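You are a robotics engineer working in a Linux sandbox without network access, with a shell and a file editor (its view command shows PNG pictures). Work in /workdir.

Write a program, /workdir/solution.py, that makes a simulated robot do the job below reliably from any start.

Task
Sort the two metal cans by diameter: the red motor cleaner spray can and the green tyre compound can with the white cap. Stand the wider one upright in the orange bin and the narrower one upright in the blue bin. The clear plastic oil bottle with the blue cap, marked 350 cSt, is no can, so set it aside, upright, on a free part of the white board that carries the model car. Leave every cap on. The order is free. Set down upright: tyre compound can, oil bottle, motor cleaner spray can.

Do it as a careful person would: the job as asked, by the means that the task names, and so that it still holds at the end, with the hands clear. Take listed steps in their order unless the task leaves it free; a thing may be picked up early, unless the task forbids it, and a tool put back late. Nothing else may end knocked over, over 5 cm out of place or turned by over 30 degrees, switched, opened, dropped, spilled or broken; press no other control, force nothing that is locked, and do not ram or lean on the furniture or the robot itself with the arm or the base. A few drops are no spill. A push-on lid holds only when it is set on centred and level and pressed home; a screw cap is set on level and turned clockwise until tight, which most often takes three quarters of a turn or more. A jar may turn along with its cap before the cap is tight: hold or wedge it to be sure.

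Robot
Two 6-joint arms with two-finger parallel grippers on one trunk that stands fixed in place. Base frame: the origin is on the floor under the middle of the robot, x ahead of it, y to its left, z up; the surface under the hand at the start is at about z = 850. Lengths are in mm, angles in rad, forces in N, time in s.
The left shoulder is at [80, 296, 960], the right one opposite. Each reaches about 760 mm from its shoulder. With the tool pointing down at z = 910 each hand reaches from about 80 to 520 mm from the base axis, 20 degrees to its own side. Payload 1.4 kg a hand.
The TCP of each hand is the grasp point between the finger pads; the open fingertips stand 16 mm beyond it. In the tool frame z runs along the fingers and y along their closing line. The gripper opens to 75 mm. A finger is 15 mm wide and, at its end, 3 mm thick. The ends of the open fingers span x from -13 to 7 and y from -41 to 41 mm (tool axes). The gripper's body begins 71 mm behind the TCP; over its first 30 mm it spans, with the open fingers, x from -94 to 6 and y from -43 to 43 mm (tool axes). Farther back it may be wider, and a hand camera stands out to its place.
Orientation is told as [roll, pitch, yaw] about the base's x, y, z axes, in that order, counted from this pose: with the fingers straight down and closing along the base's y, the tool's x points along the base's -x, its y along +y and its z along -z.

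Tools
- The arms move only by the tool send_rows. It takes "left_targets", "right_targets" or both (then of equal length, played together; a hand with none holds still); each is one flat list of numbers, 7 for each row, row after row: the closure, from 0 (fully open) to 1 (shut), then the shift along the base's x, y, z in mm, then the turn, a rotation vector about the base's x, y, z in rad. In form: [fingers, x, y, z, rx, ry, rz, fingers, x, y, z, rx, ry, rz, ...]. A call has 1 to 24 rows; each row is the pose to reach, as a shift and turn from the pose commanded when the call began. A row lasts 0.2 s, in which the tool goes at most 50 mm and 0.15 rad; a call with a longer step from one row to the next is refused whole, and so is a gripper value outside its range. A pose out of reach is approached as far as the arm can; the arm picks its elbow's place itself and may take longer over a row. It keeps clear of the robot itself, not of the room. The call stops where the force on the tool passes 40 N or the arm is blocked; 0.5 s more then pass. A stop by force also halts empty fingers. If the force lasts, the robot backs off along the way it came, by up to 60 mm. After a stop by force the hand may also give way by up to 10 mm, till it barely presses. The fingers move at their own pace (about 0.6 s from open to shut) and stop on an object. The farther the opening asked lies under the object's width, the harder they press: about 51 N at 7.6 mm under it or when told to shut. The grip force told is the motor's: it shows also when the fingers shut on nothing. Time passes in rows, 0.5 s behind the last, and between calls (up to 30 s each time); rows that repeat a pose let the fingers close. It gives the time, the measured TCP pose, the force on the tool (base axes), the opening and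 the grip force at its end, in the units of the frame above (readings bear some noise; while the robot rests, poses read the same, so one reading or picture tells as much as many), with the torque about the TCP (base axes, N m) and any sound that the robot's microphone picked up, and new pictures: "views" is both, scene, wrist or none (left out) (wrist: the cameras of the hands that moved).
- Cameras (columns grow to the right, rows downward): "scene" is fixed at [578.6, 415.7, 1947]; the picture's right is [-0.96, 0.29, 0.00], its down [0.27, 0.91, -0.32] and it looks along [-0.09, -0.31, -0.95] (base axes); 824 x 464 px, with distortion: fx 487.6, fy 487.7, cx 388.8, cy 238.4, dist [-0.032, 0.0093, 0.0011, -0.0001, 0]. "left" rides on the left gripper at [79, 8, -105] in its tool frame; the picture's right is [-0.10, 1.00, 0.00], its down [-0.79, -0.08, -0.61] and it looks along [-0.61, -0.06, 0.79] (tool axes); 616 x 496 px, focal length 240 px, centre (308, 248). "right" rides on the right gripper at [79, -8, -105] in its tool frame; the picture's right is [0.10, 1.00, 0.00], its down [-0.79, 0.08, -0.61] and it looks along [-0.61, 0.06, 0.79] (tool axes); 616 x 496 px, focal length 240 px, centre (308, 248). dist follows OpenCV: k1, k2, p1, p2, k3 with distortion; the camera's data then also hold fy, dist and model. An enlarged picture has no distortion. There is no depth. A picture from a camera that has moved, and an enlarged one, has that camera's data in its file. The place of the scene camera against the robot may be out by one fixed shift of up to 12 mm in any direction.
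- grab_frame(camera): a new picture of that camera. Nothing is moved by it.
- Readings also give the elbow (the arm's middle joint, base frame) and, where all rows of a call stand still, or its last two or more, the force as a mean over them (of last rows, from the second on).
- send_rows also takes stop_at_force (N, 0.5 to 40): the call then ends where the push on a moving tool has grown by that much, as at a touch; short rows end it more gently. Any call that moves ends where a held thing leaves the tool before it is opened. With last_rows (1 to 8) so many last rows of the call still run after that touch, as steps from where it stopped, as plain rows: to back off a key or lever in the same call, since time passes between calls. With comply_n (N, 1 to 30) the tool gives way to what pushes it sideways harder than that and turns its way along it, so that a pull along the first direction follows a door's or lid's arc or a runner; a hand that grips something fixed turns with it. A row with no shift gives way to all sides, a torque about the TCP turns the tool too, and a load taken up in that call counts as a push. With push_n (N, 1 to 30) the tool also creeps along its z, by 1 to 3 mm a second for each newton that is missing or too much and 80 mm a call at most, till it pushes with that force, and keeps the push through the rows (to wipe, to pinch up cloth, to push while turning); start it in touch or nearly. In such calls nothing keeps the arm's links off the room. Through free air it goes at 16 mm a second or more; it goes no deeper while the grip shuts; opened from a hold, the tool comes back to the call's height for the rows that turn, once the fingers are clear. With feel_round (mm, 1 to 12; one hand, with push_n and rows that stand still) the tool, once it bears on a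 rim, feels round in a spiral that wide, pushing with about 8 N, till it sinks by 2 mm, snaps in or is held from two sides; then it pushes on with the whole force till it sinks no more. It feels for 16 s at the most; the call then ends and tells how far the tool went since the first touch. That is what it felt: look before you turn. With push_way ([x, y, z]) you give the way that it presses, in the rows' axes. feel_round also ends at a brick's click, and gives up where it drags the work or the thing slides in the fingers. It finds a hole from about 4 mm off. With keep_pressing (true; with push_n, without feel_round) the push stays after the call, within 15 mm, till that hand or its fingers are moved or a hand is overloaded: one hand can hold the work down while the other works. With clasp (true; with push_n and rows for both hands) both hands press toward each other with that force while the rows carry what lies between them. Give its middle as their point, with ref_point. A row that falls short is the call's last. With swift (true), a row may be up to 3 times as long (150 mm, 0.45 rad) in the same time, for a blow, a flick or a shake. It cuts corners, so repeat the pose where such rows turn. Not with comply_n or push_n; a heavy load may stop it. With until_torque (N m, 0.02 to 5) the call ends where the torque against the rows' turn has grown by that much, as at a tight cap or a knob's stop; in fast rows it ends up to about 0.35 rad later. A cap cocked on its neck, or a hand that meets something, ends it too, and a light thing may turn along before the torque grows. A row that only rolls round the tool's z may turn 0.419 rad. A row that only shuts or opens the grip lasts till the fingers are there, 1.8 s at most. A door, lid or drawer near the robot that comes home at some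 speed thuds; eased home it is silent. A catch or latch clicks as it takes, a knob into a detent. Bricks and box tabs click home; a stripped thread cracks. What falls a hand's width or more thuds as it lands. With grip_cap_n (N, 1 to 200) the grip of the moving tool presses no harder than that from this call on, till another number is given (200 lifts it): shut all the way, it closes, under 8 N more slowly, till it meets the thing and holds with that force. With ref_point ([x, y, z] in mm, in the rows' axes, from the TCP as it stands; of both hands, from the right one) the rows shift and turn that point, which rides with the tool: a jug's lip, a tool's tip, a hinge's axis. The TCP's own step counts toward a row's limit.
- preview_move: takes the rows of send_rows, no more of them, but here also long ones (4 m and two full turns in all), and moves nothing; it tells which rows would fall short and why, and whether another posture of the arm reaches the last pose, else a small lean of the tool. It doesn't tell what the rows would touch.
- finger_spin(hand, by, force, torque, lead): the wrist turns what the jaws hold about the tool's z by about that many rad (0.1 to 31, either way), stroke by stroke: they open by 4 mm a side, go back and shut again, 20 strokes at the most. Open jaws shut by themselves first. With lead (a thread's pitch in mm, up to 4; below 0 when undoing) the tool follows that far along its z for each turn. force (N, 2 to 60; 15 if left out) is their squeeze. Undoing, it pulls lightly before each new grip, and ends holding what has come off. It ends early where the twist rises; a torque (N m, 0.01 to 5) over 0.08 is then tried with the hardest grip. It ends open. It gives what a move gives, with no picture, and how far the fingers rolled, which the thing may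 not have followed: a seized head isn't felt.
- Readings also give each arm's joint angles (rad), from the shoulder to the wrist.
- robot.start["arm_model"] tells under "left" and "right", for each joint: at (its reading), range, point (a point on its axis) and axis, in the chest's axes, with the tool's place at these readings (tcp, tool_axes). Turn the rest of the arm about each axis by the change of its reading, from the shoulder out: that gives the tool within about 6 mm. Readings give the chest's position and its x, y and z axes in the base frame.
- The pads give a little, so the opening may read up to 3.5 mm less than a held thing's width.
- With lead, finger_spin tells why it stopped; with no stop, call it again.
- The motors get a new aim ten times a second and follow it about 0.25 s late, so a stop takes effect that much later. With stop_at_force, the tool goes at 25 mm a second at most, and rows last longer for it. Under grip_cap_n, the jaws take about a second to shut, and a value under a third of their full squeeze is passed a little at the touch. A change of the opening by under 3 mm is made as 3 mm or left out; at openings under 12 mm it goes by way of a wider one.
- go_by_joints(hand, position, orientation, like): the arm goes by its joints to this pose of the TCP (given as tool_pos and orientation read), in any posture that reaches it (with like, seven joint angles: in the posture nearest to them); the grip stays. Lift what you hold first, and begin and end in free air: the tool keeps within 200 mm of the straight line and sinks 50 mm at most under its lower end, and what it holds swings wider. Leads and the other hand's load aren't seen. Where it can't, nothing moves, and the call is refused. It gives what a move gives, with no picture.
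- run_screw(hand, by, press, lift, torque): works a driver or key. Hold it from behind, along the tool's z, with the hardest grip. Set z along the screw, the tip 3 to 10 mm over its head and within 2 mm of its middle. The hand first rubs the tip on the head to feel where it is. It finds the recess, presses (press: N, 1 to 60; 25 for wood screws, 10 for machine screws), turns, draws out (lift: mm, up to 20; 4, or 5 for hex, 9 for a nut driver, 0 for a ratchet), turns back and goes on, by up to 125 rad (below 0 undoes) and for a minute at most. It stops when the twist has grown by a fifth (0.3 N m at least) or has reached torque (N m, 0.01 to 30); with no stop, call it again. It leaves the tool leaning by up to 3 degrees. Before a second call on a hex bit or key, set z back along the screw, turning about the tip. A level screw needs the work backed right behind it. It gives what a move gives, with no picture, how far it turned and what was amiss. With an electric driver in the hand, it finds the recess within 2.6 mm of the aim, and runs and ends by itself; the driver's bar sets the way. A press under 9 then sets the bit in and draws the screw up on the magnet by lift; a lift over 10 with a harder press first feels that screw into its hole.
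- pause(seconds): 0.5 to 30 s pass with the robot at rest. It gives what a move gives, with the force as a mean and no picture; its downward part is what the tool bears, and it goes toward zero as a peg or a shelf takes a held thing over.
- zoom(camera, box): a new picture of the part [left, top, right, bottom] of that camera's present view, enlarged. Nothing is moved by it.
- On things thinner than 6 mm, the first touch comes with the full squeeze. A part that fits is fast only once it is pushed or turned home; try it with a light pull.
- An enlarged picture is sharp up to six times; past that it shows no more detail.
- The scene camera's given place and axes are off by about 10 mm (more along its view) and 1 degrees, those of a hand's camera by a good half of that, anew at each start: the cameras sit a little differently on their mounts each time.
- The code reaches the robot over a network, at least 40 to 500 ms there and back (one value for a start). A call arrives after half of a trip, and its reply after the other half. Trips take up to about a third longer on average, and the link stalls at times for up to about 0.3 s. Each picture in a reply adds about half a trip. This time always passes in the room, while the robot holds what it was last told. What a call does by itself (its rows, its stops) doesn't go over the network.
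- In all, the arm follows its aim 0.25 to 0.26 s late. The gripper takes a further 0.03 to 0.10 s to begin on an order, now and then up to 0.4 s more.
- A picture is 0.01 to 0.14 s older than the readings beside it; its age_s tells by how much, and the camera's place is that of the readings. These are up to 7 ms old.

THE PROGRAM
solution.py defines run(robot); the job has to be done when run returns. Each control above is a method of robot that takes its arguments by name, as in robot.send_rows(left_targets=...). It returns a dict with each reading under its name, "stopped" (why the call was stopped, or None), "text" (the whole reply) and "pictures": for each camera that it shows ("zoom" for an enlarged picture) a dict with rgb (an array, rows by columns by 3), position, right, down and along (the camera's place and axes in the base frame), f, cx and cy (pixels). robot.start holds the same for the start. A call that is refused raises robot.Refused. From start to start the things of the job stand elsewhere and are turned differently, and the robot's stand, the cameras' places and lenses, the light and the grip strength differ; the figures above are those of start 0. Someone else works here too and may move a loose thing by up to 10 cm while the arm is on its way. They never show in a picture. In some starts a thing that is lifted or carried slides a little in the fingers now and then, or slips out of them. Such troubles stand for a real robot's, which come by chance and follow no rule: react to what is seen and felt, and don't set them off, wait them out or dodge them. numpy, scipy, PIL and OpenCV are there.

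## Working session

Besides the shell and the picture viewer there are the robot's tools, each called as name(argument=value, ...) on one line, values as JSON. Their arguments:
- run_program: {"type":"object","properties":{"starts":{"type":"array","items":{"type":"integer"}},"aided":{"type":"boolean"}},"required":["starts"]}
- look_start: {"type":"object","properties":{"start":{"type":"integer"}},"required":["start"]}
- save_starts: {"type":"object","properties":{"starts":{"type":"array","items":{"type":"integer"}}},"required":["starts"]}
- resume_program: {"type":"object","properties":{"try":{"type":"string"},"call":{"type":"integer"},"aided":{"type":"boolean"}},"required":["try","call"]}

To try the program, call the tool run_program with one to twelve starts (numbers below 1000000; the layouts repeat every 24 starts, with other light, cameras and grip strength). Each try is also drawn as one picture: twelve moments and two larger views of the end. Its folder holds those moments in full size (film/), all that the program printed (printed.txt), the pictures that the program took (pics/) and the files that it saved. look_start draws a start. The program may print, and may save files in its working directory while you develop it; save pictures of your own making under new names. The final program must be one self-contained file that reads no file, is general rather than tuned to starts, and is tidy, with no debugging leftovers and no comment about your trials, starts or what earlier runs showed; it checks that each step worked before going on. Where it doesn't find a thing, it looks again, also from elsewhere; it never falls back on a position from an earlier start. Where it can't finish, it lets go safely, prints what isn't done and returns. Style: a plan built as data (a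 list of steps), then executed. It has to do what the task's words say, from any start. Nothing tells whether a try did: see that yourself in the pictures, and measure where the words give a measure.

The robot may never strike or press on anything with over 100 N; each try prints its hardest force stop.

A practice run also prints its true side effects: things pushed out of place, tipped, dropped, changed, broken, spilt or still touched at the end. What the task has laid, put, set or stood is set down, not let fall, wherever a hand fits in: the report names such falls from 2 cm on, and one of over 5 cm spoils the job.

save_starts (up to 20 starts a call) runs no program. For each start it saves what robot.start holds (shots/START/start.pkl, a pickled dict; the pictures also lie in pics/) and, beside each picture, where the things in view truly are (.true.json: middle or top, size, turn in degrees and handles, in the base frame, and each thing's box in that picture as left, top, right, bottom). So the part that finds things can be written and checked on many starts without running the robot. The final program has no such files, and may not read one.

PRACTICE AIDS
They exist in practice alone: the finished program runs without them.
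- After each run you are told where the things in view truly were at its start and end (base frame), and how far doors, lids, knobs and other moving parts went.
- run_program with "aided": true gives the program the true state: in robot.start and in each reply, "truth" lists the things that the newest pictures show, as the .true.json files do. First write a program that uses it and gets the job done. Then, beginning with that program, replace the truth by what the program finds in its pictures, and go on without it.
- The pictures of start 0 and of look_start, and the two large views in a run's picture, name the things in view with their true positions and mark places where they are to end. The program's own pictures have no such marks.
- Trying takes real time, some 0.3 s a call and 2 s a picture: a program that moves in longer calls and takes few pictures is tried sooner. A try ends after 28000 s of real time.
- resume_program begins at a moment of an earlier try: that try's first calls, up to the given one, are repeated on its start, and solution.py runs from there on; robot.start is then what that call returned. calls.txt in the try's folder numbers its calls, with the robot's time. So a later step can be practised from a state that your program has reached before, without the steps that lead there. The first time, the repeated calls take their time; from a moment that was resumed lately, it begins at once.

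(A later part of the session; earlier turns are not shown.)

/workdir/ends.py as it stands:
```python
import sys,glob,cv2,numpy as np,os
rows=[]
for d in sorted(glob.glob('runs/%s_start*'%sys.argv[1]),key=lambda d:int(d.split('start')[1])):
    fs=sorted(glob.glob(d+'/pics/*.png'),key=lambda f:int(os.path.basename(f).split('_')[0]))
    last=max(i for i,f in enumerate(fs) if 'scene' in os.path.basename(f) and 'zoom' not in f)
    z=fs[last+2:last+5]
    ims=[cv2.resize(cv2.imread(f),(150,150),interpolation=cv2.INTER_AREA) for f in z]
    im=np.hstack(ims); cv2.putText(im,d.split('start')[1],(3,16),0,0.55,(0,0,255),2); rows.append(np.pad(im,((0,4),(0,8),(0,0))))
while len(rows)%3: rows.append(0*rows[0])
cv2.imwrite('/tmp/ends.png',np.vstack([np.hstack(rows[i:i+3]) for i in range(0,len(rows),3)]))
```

View /workdir/runs/047_start292/film.png

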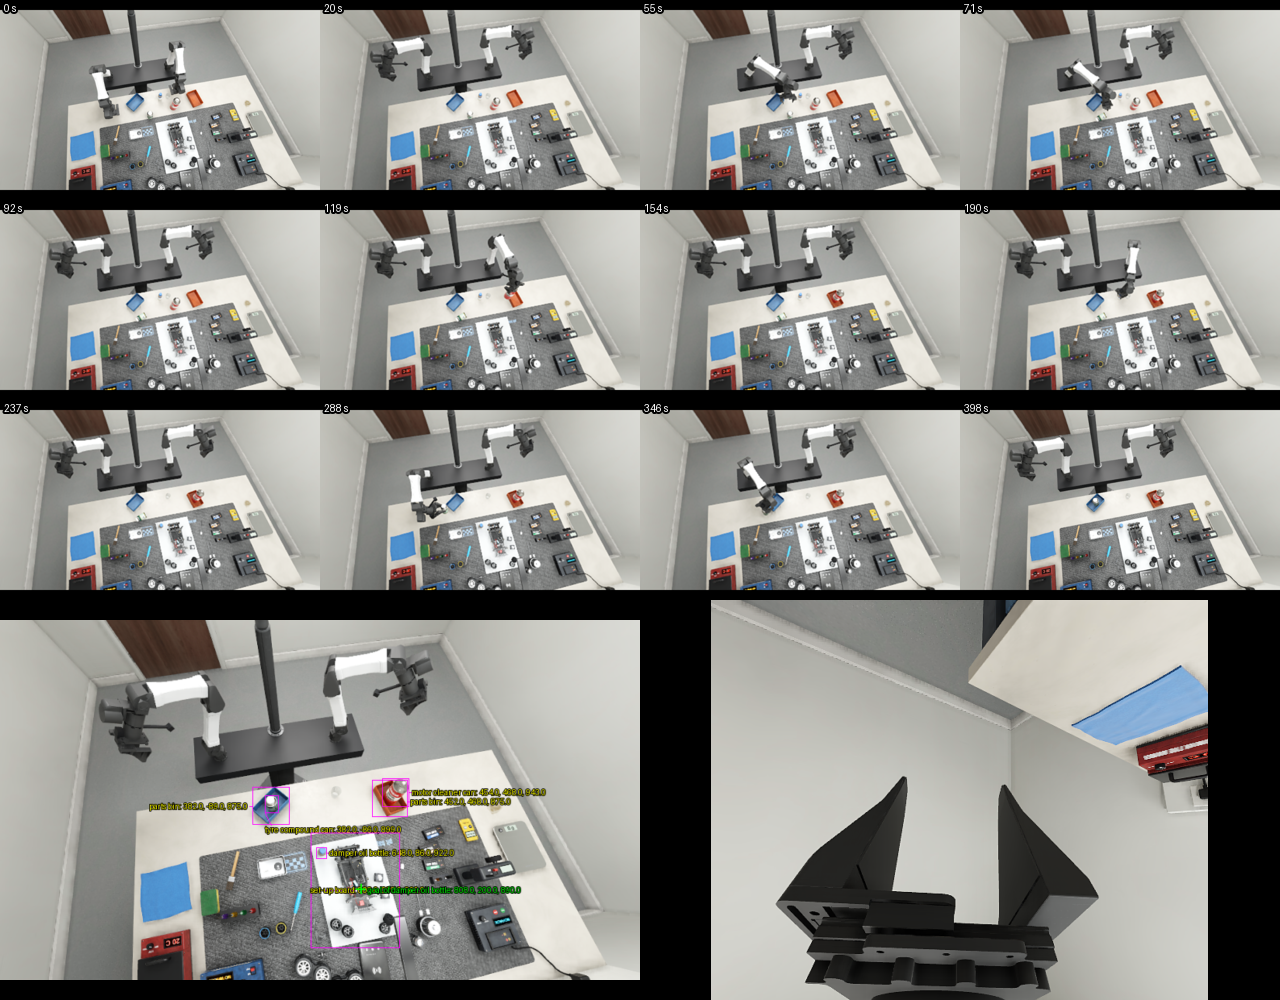

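View /workdir/runs/047_start295/film.png

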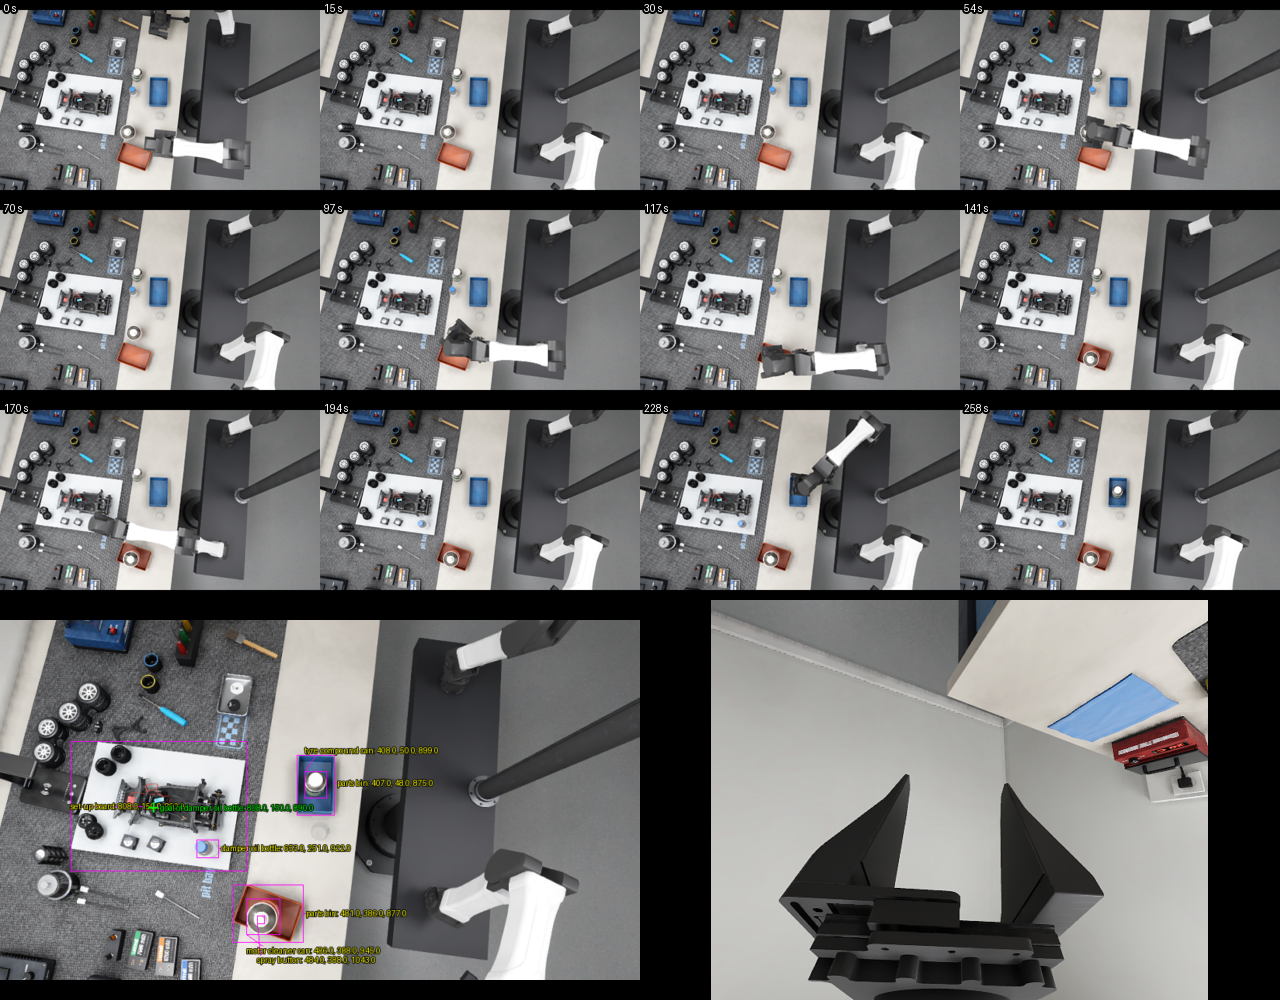

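View /tmp/ends047.png

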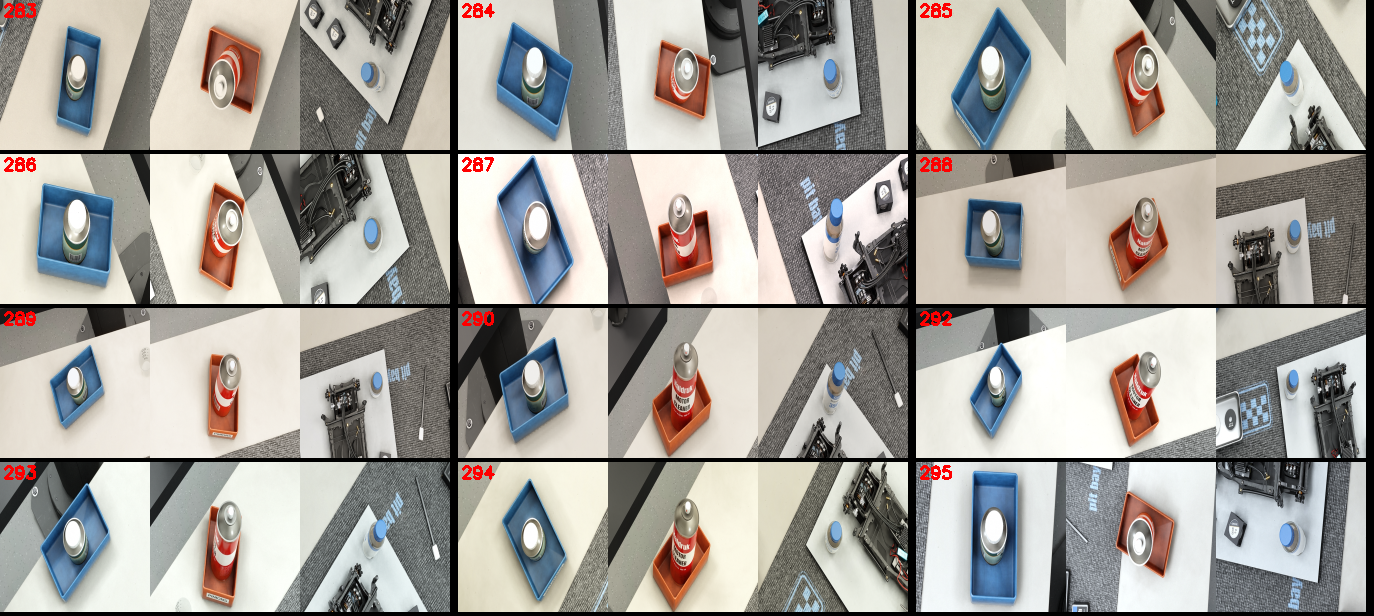

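View /tmp/ends046.png

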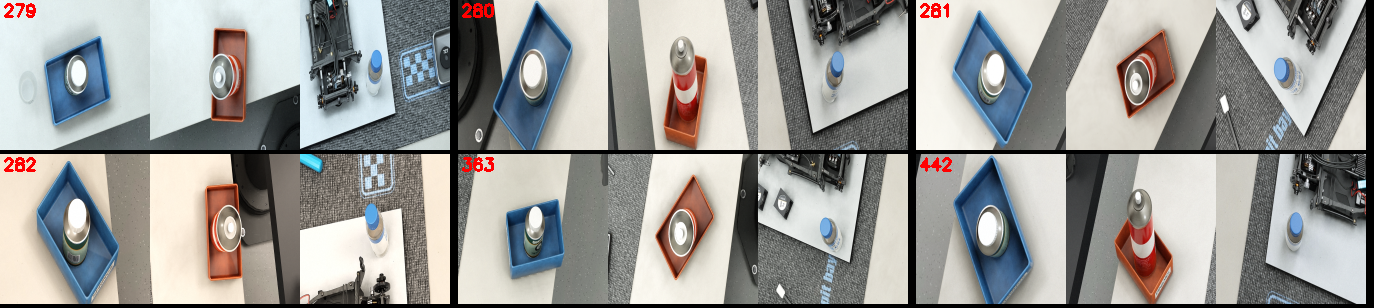

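```bash
cd /workdir && ls runs/047_start292/ runs/047_start292/film; cat runs/047_start292/printed.txt; python3 - <<'E'
import glob,cv2,os,numpy as np
d='runs/047_start292'
fs=sorted(glob.glob(d+'/pics/*.png'),key=lambda f:int(os.path.basename(f).split('_')[0]))
sc=[i for i,f in enumerate(fs) if 'scene' in os.path.basename(f) and 'zoom' not in f]
print([os.path.basename(fs[i]) for i in sc])
ims=[cv2.resize(cv2.imread(fs[i+2]),(260,260),interpolation=cv2.INTER_AREA) for i in sc[2:] if i+2<len(fs)]
cv2.imwrite('/tmp/t292.png',np.hstack(ims))
E
grep -h -i "hardest\|force" runs/04[67]_start*/printed.txt | head
```

```text
runs/047_start292/:
calls.txt
film
film.png
pics
printed.txt
solution.py

runs/047_start292/film:
00_0s.png
01_20s.png
02_55s.png
03_71s.png
04_92s.png
05_119s.png
06_154s.png
07_190s.png
08_237s.png
09_288s.png
10_346s.png
11_398s.png
Setback: the tyre compound can slipped out of the hand.
Done: the tyre compound can (53 mm across) stands in its place, the blue bin.
Done: the motor cleaner spray can (66 mm across) stands in its place, the orange bin.
Done: the oil bottle (37 mm across) stands in its place, the white board.
['000_scene.png', '011_scene.png', '080_scene.png', '151_scene.png', '214_scene.png', '285_scene.png', '353_scene.png']
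```

View /tmp/t292.png

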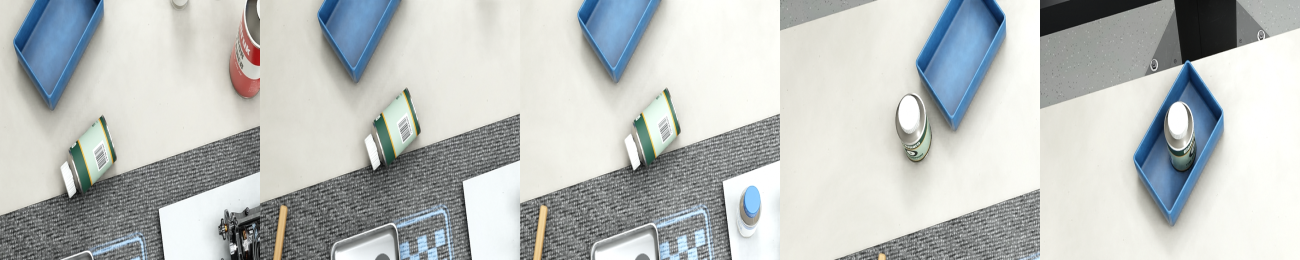

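run_program(starts=[467,491,515,539,563,587,611,635,659,683,707,731], aided=false)

```text
start 467: the simulator could not run this start; take another

start 491: the simulator could not run this start; take another

start 515: the simulator could not run this start; take another

start 539: the simulator could not run this start; take another

start 563: the simulator could not run this start; take another

start 587: the simulator could not run this start; take another

start 611: the simulator could not run this start; take another

start 635: the simulator could not run this start; take another

start 659: the simulator could not run this start; take another

start 683: the simulator could not run this start; take another

start 707: the simulator could not run this start; take another

start 731: the simulator could not run this start; take another
```

run_program(starts=[755,779,803,827,851,875,899,923,947,971,995,1019], aided=false)

```text
start 755: the simulator could not run this start; take another

start 779: the simulator could not run this start; take another

start 803: the simulator could not run this start; take another

start 827: the simulator could not run this start; take another

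start 851: the simulator could not run this start; take another

start 875: the simulator could not run this start; take another

start 899: the simulator could not run this start; take another

start 923: the simulator could not run this start; take another

start 947: the simulator could not run this start; take another

start 971: the simulator could not run this start; take another

start 995: the simulator could not run this start; take another

start 1019: the simulator could not run this start; take another
```

run_program(starts=[296,297,300,301,302], aided=false)

```text
start 296: the program ran to its end; ended at 288 s after 174 calls; force stops 0; side effects: none; picture: runs/050_start296/film.png
truly, at the start (base frame, mm): tyre compound can middle [527.0, -280.0, 897.0], turned -90.0 degrees; parts bin middle [356.0, -215.0, 875.0], turned 94.0 degrees; damper oil bottle middle [507.0, -150.0, 905.0], turned 90.0 degrees; set-up board middle [808.0, -100.0, 860.0], turned -90.0 degrees; motor cleaner can middle [500.0, 15.0, 939.0], turned 165.0 degrees; parts bin middle [418.0, 167.0, 875.0], turned 76.0 degrees; battery pack middle [650.0, 320.0, 862.0], turned -83.0 degrees; lap timer reset key middle [658.0, 477.0, 866.0], slid to -0.0 (shut 0.0, open 1.0); battery pack middle [718.0, 275.0, 862.0], turned -86.0 degrees; tools drawer middle [481.0, -700.0, 652.0], slid to 0.0 (shut 0.0, open 380.0); lap timer start key middle [658.0, 503.0, 866.0], slid to -0.0 (shut 0.0, open 1.0); pocket lap timer middle [670.0, 490.0, 859.0], turned -90.0 degrees; spray button middle [500.0, 15.0, 1037.0], slid to -0.0 (shut 0.0, open 3.0); cleaning swab middle [715.0, 152.0, 855.0], turned -22.0 degrees; measuring cup middle [380.0, -80.0, 879.0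], turned -90.0 degrees; dauber cap middle [526.0, -280.0, 907.0], turned -90.0 degrees
truly, at the end (base frame, mm): tyre compound can middle [357.0, -213.0, 899.0], turned -12.0 degrees; parts bin middle [356.0, -215.0, 875.0], turned 94.0 degrees; damper oil bottle middle [644.0, -214.0, 922.0], turned 68.0 degrees; set-up board middle [808.0, -100.0, 860.0], turned -90.0 degrees; motor cleaner can middle [425.0, 168.0, 943.0], turned 178.0 degrees; parts bin middle [421.0, 166.0, 875.0], turned 76.0 degrees; dauber cap middle [357.0, -213.0, 909.0], turned -12.0 degrees
truly, parts that move: lap timer reset key slides from 0 (shut) to 1 (open) mm: -0 at the start, -0 to -0 on the way, -0 at the end; tools drawer slides from 0 (shut) to 380 (open) mm: 0 at the start, 0 to 0 on the way, 0 at the end; lap timer start key slides from 0 (shut) to 1 (open) mm: -0 at the start, -0 to -0 on the way, -0 at the end; spray button slides from 0 (shut) to 3 (open) mm: -0 at the start, -0 to -0 on the way, -0 at the end; wheel hub turns from 0 (shut) to 360 (open) degrees: 0 at the start, 0 to 0 on the way, 0 at the end; rear axle turns from 0 (shut) to 360 (open) degrees: 0 at the start, 0 to 0 on the way, 0 at the end; pinion gear turns from 0 (shut) to 360 (open) degrees: -0 at the start, -0 to -0 on the way, -0 at the end
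Done: the tyre compound can (54 mm across) stands in its place, the blue bin.
Done: the motor cleaner spray can (66 mm across) stands in its place, the orange bin.
Done: the oil bottle (38 mm across) stands in its place, the white board.

start 297: the program ran to its end; ended at 290 s after 209 calls; force stops 0; side effects: none; picture: runs/050_start297/film.png
truly, at the start (base frame, mm): tyre compound can middle [527.0, -280.0, 897.0], turned -90.0 degrees; parts bin middle [370.0, -381.0, 875.0], turned -129.0 degrees; damper oil bottle middle [456.0, -164.0, 905.0], turned -28.0 degrees; set-up board middle [808.0, -100.0, 860.0], turned -90.0 degrees; motor cleaner can middle [512.0, -16.0, 939.0], turned -44.0 degrees; parts bin middle [356.0, 131.0, 875.0], turned -111.0 degrees; lap timer start key middle [658.0, 503.0, 866.0], slid to -0.0 (shut 0.0, open 1.0); pocket lap timer middle [670.0, 490.0, 859.0], turned -90.0 degrees; tools drawer middle [481.0, -700.0, 652.0], slid to 0.0 (shut 0.0, open 380.0); cleaning swab middle [715.0, 152.0, 855.0], turned -22.0 degrees; spray button middle [512.0, -16.0, 1037.0], slid to -0.0 (shut 0.0, open 3.0); measuring cup middle [380.0, -80.0, 879.0], turned -90.0 degrees; dusting brush middle [638.0, -594.0, 858.0], turned -20.0 degrees; dauber cap middle [526.0, -280.0, 907.0], turned -90.0 degrees; spur gear middle [660.0, -454.0, 859.0], turned -90.0 degrees; parts tray middle [660.0, -430.0, 863.0], turned -90.0 degrees
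truly, at the end (base frame, mm): tyre compound can middle [373.0, -377.0, 899.0], turned -43.0 degrees; parts bin middle [371.0, -381.0, 875.0], turned -129.0 degrees; damper oil bottle middle [655.0, -198.0, 922.0], turned -17.0 degrees; set-up board middle [808.0, -100.0, 860.0], turned -90.0 degrees; motor cleaner can middle [371.0, 123.0, 943.0], turned -47.0 degrees; parts bin middle [368.0, 125.0, 875.0], turned -111.0 degrees; dauber cap middle [373.0, -377.0, 909.0], turned -43.0 degrees
truly, parts that move: lap timer start key slides from 0 (shut) to 1 (open) mm: -0 at the start, -0 to -0 on the way, -0 at the end; tools drawer slides from 0 (shut) to 380 (open) mm: 0 at the start, 0 to 0 on the way, 0 at the end; spray button slides from 0 (shut) to 3 (open) mm: -0 at the start, -0 to -0 on the way, -0 at the end; wheel hub turns from 0 (shut) to 360 (open) degrees: 0 at the start, 0 to 0 on the way, 0 at the end; rear axle turns from 0 (shut) to 360 (open) degrees: 0 at the start, 0 to 0 on the way, 0 at the end; pinion gear turns from 0 (shut) to 360 (open) degrees: -0 at the start, -0 to -0 on the way, -0 at the end
Setback: the motor cleaner spray can is not where it was.
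Done: the tyre compound can (52 mm across) stands in its place, the blue bin.
Done: the motor cleaner spray can (66 mm across) stands in its place, the orange bin.
Done: the oil bottle (39 mm across) stands in its place, the white board.

start 300: the program ran to its end; ended at 276 s after 216 calls; force stops 0; side effects: none; picture: runs/050_start300/film.png
truly, at the start (base frame, mm): tyre compound can middle [527.0, 20.0, 897.0], turned -90.0 degrees; parts bin middle [390.0, -107.0, 875.0], turned -140.0 degrees; damper oil bottle middle [391.0, 156.0, 905.0], turned -113.0 degrees; set-up board middle [808.0, 200.0, 860.0], turned -90.0 degrees; motor cleaner can middle [519.0, 275.0, 941.0], turned 98.0 degrees; parts bin middle [400.0, 450.0, 875.0], turned 167.0 degrees; measuring cup middle [380.0, 220.0, 879.0], turned -90.0 degrees; oil bottle cap middle [391.0, 156.0, 955.0], turned -113.0 degrees; dusting brush middle [638.0, -294.0, 858.0], turned -20.0 degrees; tools drawer middle [481.0, -400.0, 652.0], slid to 0.0 (shut 0.0, open 380.0); spur gear middle [660.0, -154.0, 859.0], turned -90.0 degrees; parts tray middle [660.0, -130.0, 863.0], turned -90.0 degrees; spur gear middle [660.0, -104.0, 859.0], turned -90.0 degrees; dauber cap middle [526.0, 20.0, 907.0], turned -90.0 degrees; rear axle middle [649.0, 192.0, 904.0], turned to 0.0 degrees (shut 0.0, open 360.0); sponge middle [750.0, -400.0, 869.0]
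truly, at the end (base frame, mm): tyre compound can middle [399.0, -102.0, 899.0], turned -102.0 degrees; parts bin middle [394.0, -105.0, 875.0], turned -140.0 degrees; damper oil bottle middle [645.0, 86.0, 922.0], turned -55.0 degrees; set-up board middle [808.0, 200.0, 860.0], turned -90.0 degrees; motor cleaner can middle [416.0, 457.0, 943.0], turned 121.0 degrees; parts bin middle [415.0, 456.0, 875.0], turned 167.0 degrees
truly, parts that move: tools drawer slides from 0 (shut) to 380 (open) mm: 0 at the start, 0 to 0 on the way, 0 at the end; rear axle turns from 0 (shut) to 360 (open) degrees: 0 at the start, 0 to 0 on the way, 0 at the end; tyres drawer slides from 0 (shut) to 380 (open) mm: 0 at the start, 0 to 0 on the way, 0 at the end; spray button slides from 0 (shut) to 3 (open) mm: -0 at the start, -0 to -0 on the way, -0 at the end; wheel hub turns from 0 (shut) to 360 (open) degrees: 0 at the start, 0 to 0 on the way, 0 at the end; pinion gear turns from 0 (shut) to 360 (open) degrees: -0 at the start, -0 to -0 on the way, -0 at the end
Setback: the tyre compound can slipped out of the hand.
Done: the tyre compound can (54 mm across) stands in its place, the blue bin.
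Done: the motor cleaner spray can (67 mm across) stands in its place, the orange bin.
Done: the oil bottle (37 mm across) stands in its place, the white board.

start 301: the program ran to its end; ended at 253 s after 168 calls; force stops 0; side effects: none; picture: runs/050_start301/film.png
truly, at the start (base frame, mm): tyre compound can middle [527.0, -80.0, 897.0], turned -90.0 degrees; parts bin middle [405.0, -169.0, 875.0], turned -163.0 degrees; damper oil bottle middle [458.0, 21.0, 905.0], turned 113.0 degrees; set-up board middle [808.0, 100.0, 860.0], turned -90.0 degrees; motor cleaner can middle [509.0, 158.0, 939.0], turned 13.0 degrees; parts bin middle [444.0, 315.0, 875.0], turned 109.0 degrees; measuring cup middle [380.0, 120.0, 879.0], turned -90.0 degrees; spray button middle [509.0, 158.0, 1037.0], slid to -0.0 (shut 0.0, open 3.0); dauber cap middle [526.0, -80.0, 907.0], turned -90.0 degrees; oil bottle cap middle [458.0, 21.0, 955.0], turned 113.0 degrees; tools drawer middle [481.0, -500.0, 652.0], slid to 0.0 (shut 0.0, open 380.0); dusting brush middle [638.0, -394.0, 858.0], turned -20.0 degrees; spur gear middle [660.0, -254.0, 859.0], turned -90.0 degrees; parts tray middle [660.0, -230.0, 863.0], turned -90.0 degrees; spur gear middle [660.0, -204.0, 859.0], turned -90.0 degrees; rear axle middle [649.0, 92.0, 904.0], turned to 0.0 degrees (shut 0.0, open 360.0)
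truly, at the end (base frame, mm): tyre compound can middle [413.0, -166.0, 899.0], turned -92.0 degrees; parts bin middle [410.0, -167.0, 875.0], turned -163.0 degrees; damper oil bottle middle [655.0, 202.0, 922.0], turned 122.0 degrees; set-up board middle [808.0, 100.0, 860.0], turned -90.0 degrees; motor cleaner can middle [459.0, 316.0, 943.0], turned 37.0 degrees; parts bin middle [457.0, 316.0, 875.0], turned 109.0 degrees; spray button middle [459.0, 316.0, 1041.0], slid to -0.0 (shut 0.0, open 3.0)
truly, parts that move: spray button slides from 0 (shut) to 3 (open) mm: -0 at the start, -0 to -0 on the way, -0 at the end; tools drawer slides from 0 (shut) to 380 (open) mm: 0 at the start, 0 to 0 on the way, 0 at the end; rear axle turns from 0 (shut) to 360 (open) degrees: 0 at the start, 0 to 0 on the way, 0 at the end; wheel hub turns from 0 (shut) to 360 (open) degrees: 0 at the start, 0 to 0 on the way, 0 at the end; pinion gear turns from 0 (shut) to 360 (open) degrees: -0 at the start, -0 to -0 on the way, -0 at the end
Done: the tyre compound can (54 mm across) stands in its place, the blue bin.
Done: the motor cleaner spray can (67 mm across) stands in its place, the orange bin.
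Done: the oil bottle (38 mm across) stands in its place, the white board.

start 302: the program ran to its end; ended at 287 s after 174 calls; force stops 0; side effects: none; picture: runs/050_start302/film.png
truly, at the start (base frame, mm): tyre compound can middle [527.0, 20.0, 897.0], turned -90.0 degrees; parts bin middle [415.0, -76.0, 875.0], turned -98.0 degrees; damper oil bottle middle [377.0, 144.0, 905.0], turned -164.0 degrees; set-up board middle [808.0, 200.0, 860.0], turned -90.0 degrees; motor cleaner can middle [497.0, 244.0, 939.0], turned 169.0 degrees; parts bin middle [418.0, 483.0, 875.0], turned 118.0 degrees; measuring cup middle [380.0, 220.0, 879.0], turned -90.0 degrees; oil bottle cap middle [377.0, 144.0, 955.0], turned -164.0 degrees; spray button middle [497.0, 244.0, 1037.0], slid to -0.0 (shut 0.0, open 3.0); dusting brush middle [638.0, -294.0, 858.0], turned -20.0 degrees; tools drawer middle [481.0, -400.0, 652.0], slid to 0.0 (shut 0.0, open 380.0); spur gear middle [660.0, -154.0, 859.0], turned -90.0 degrees; parts tray middle [660.0, -130.0, 863.0], turned -90.0 degrees; spur gear middle [660.0, -104.0, 859.0], turned -90.0 degrees; dauber cap middle [526.0, 20.0, 907.0], turned -90.0 degrees; rear axle middle [649.0, 192.0, 904.0], turned to 0.0 degrees (shut 0.0, open 360.0)
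truly, at the end (base frame, mm): tyre compound can middle [416.0, -80.0, 899.0], turned -146.0 degrees; parts bin middle [417.0, -78.0, 875.0], turned -98.0 degrees; damper oil bottle middle [648.0, 84.0, 922.0], turned -119.0 degrees; set-up board middle [808.0, 200.0, 860.0], turned -90.0 degrees; motor cleaner can middle [422.0, 484.0, 943.0], turned -157.0 degrees; parts bin middle [421.0, 485.0, 875.0], turned 118.0 degrees; spray button middle [422.0, 484.0, 1041.0], slid to -0.0 (shut 0.0, open 3.0)
truly, parts that move: spray button slides from 0 (shut) to 3 (open) mm: -0 at the start, -0 to -0 on the way, -0 at the end; tools drawer slides from 0 (shut) to 380 (open) mm: 0 at the start, 0 to 0 on the way, 0 at the end; rear axle turns from 0 (shut) to 360 (open) degrees: 0 at the start, 0 to 0 on the way, 0 at the end; wheel hub turns from 0 (shut) to 360 (open) degrees: 0 at the start, 0 to 0 on the way, 0 at the end; pinion gear turns from 0 (shut) to 360 (open) degrees: -0 at the start, -0 to -0 on the way, -0 at the end
Done: the tyre compound can (54 mm across) stands in its place, the blue bin.
Done: the motor cleaner spray can (66 mm across) stands in its place, the orange bin.
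Done: the oil bottle (38 mm across) stands in its place, the white board.
```

```bash
cd /workdir && python3 ends.py 050 && python3 - <<'E'
import glob,cv2,os,numpy as np
rows=[]
for d,k in (('runs/050_start297',3),('runs/050_start300',2)):
    fs=sorted(glob.glob(d+'/pics/*.png'),key=lambda f:int(os.path.basename(f).split('_')[0]))
    sc=[i for i,f in enumerate(fs) if 'scene' in os.path.basename(f) and 'zoom' not in f]
    print(d,[os.path.basename(fs[i]) for i in sc])
    ims=[cv2.resize(cv2.imread(fs[i]),(412,232),interpolation=cv2.INTER_AREA) for i in sc[1:]]
    while len(ims)<6: ims.append(0*ims[0])
    rows+= [np.hstack(ims[:3]),np.hstack(ims[3:6])]
cv2.imwrite('/tmp/t.png',np.vstack(rows))
E
```

```text
runs/050_start297 ['000_scene.png', '011_scene.png', '077_scene.png', '097_scene.png', '113_scene.png', '188_scene.png', '229_scene.png']
runs/050_start300 ['000_scene.png', '011_scene.png', '078_scene.png', '144_scene.png', '194_scene.png', '238_scene.png']
```

View /tmp/ends.png

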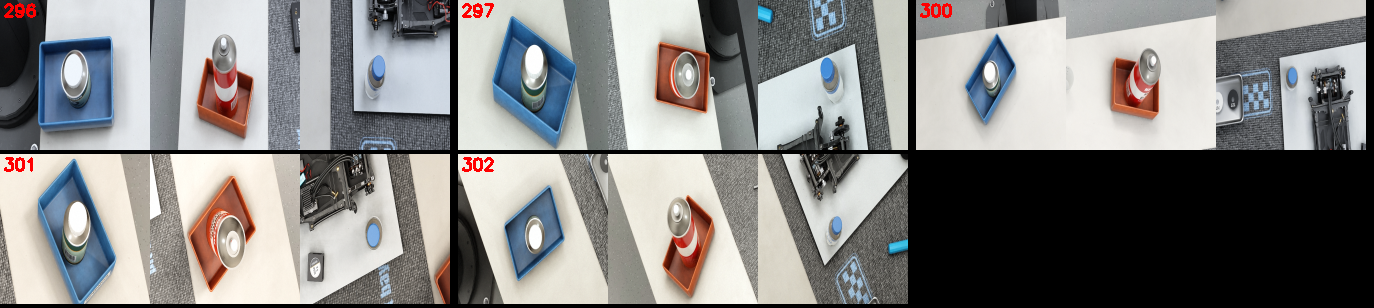

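View /tmp/t.png

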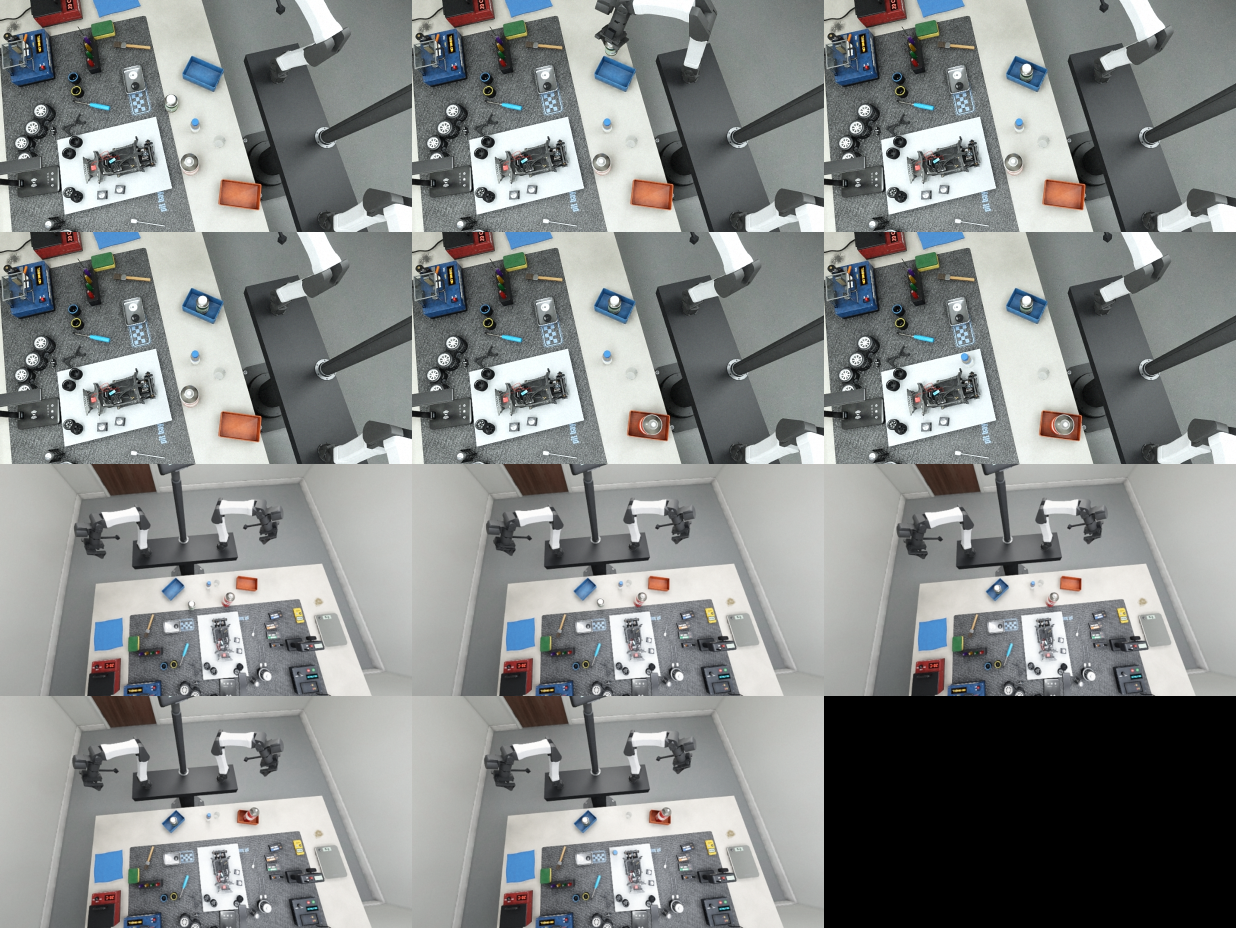

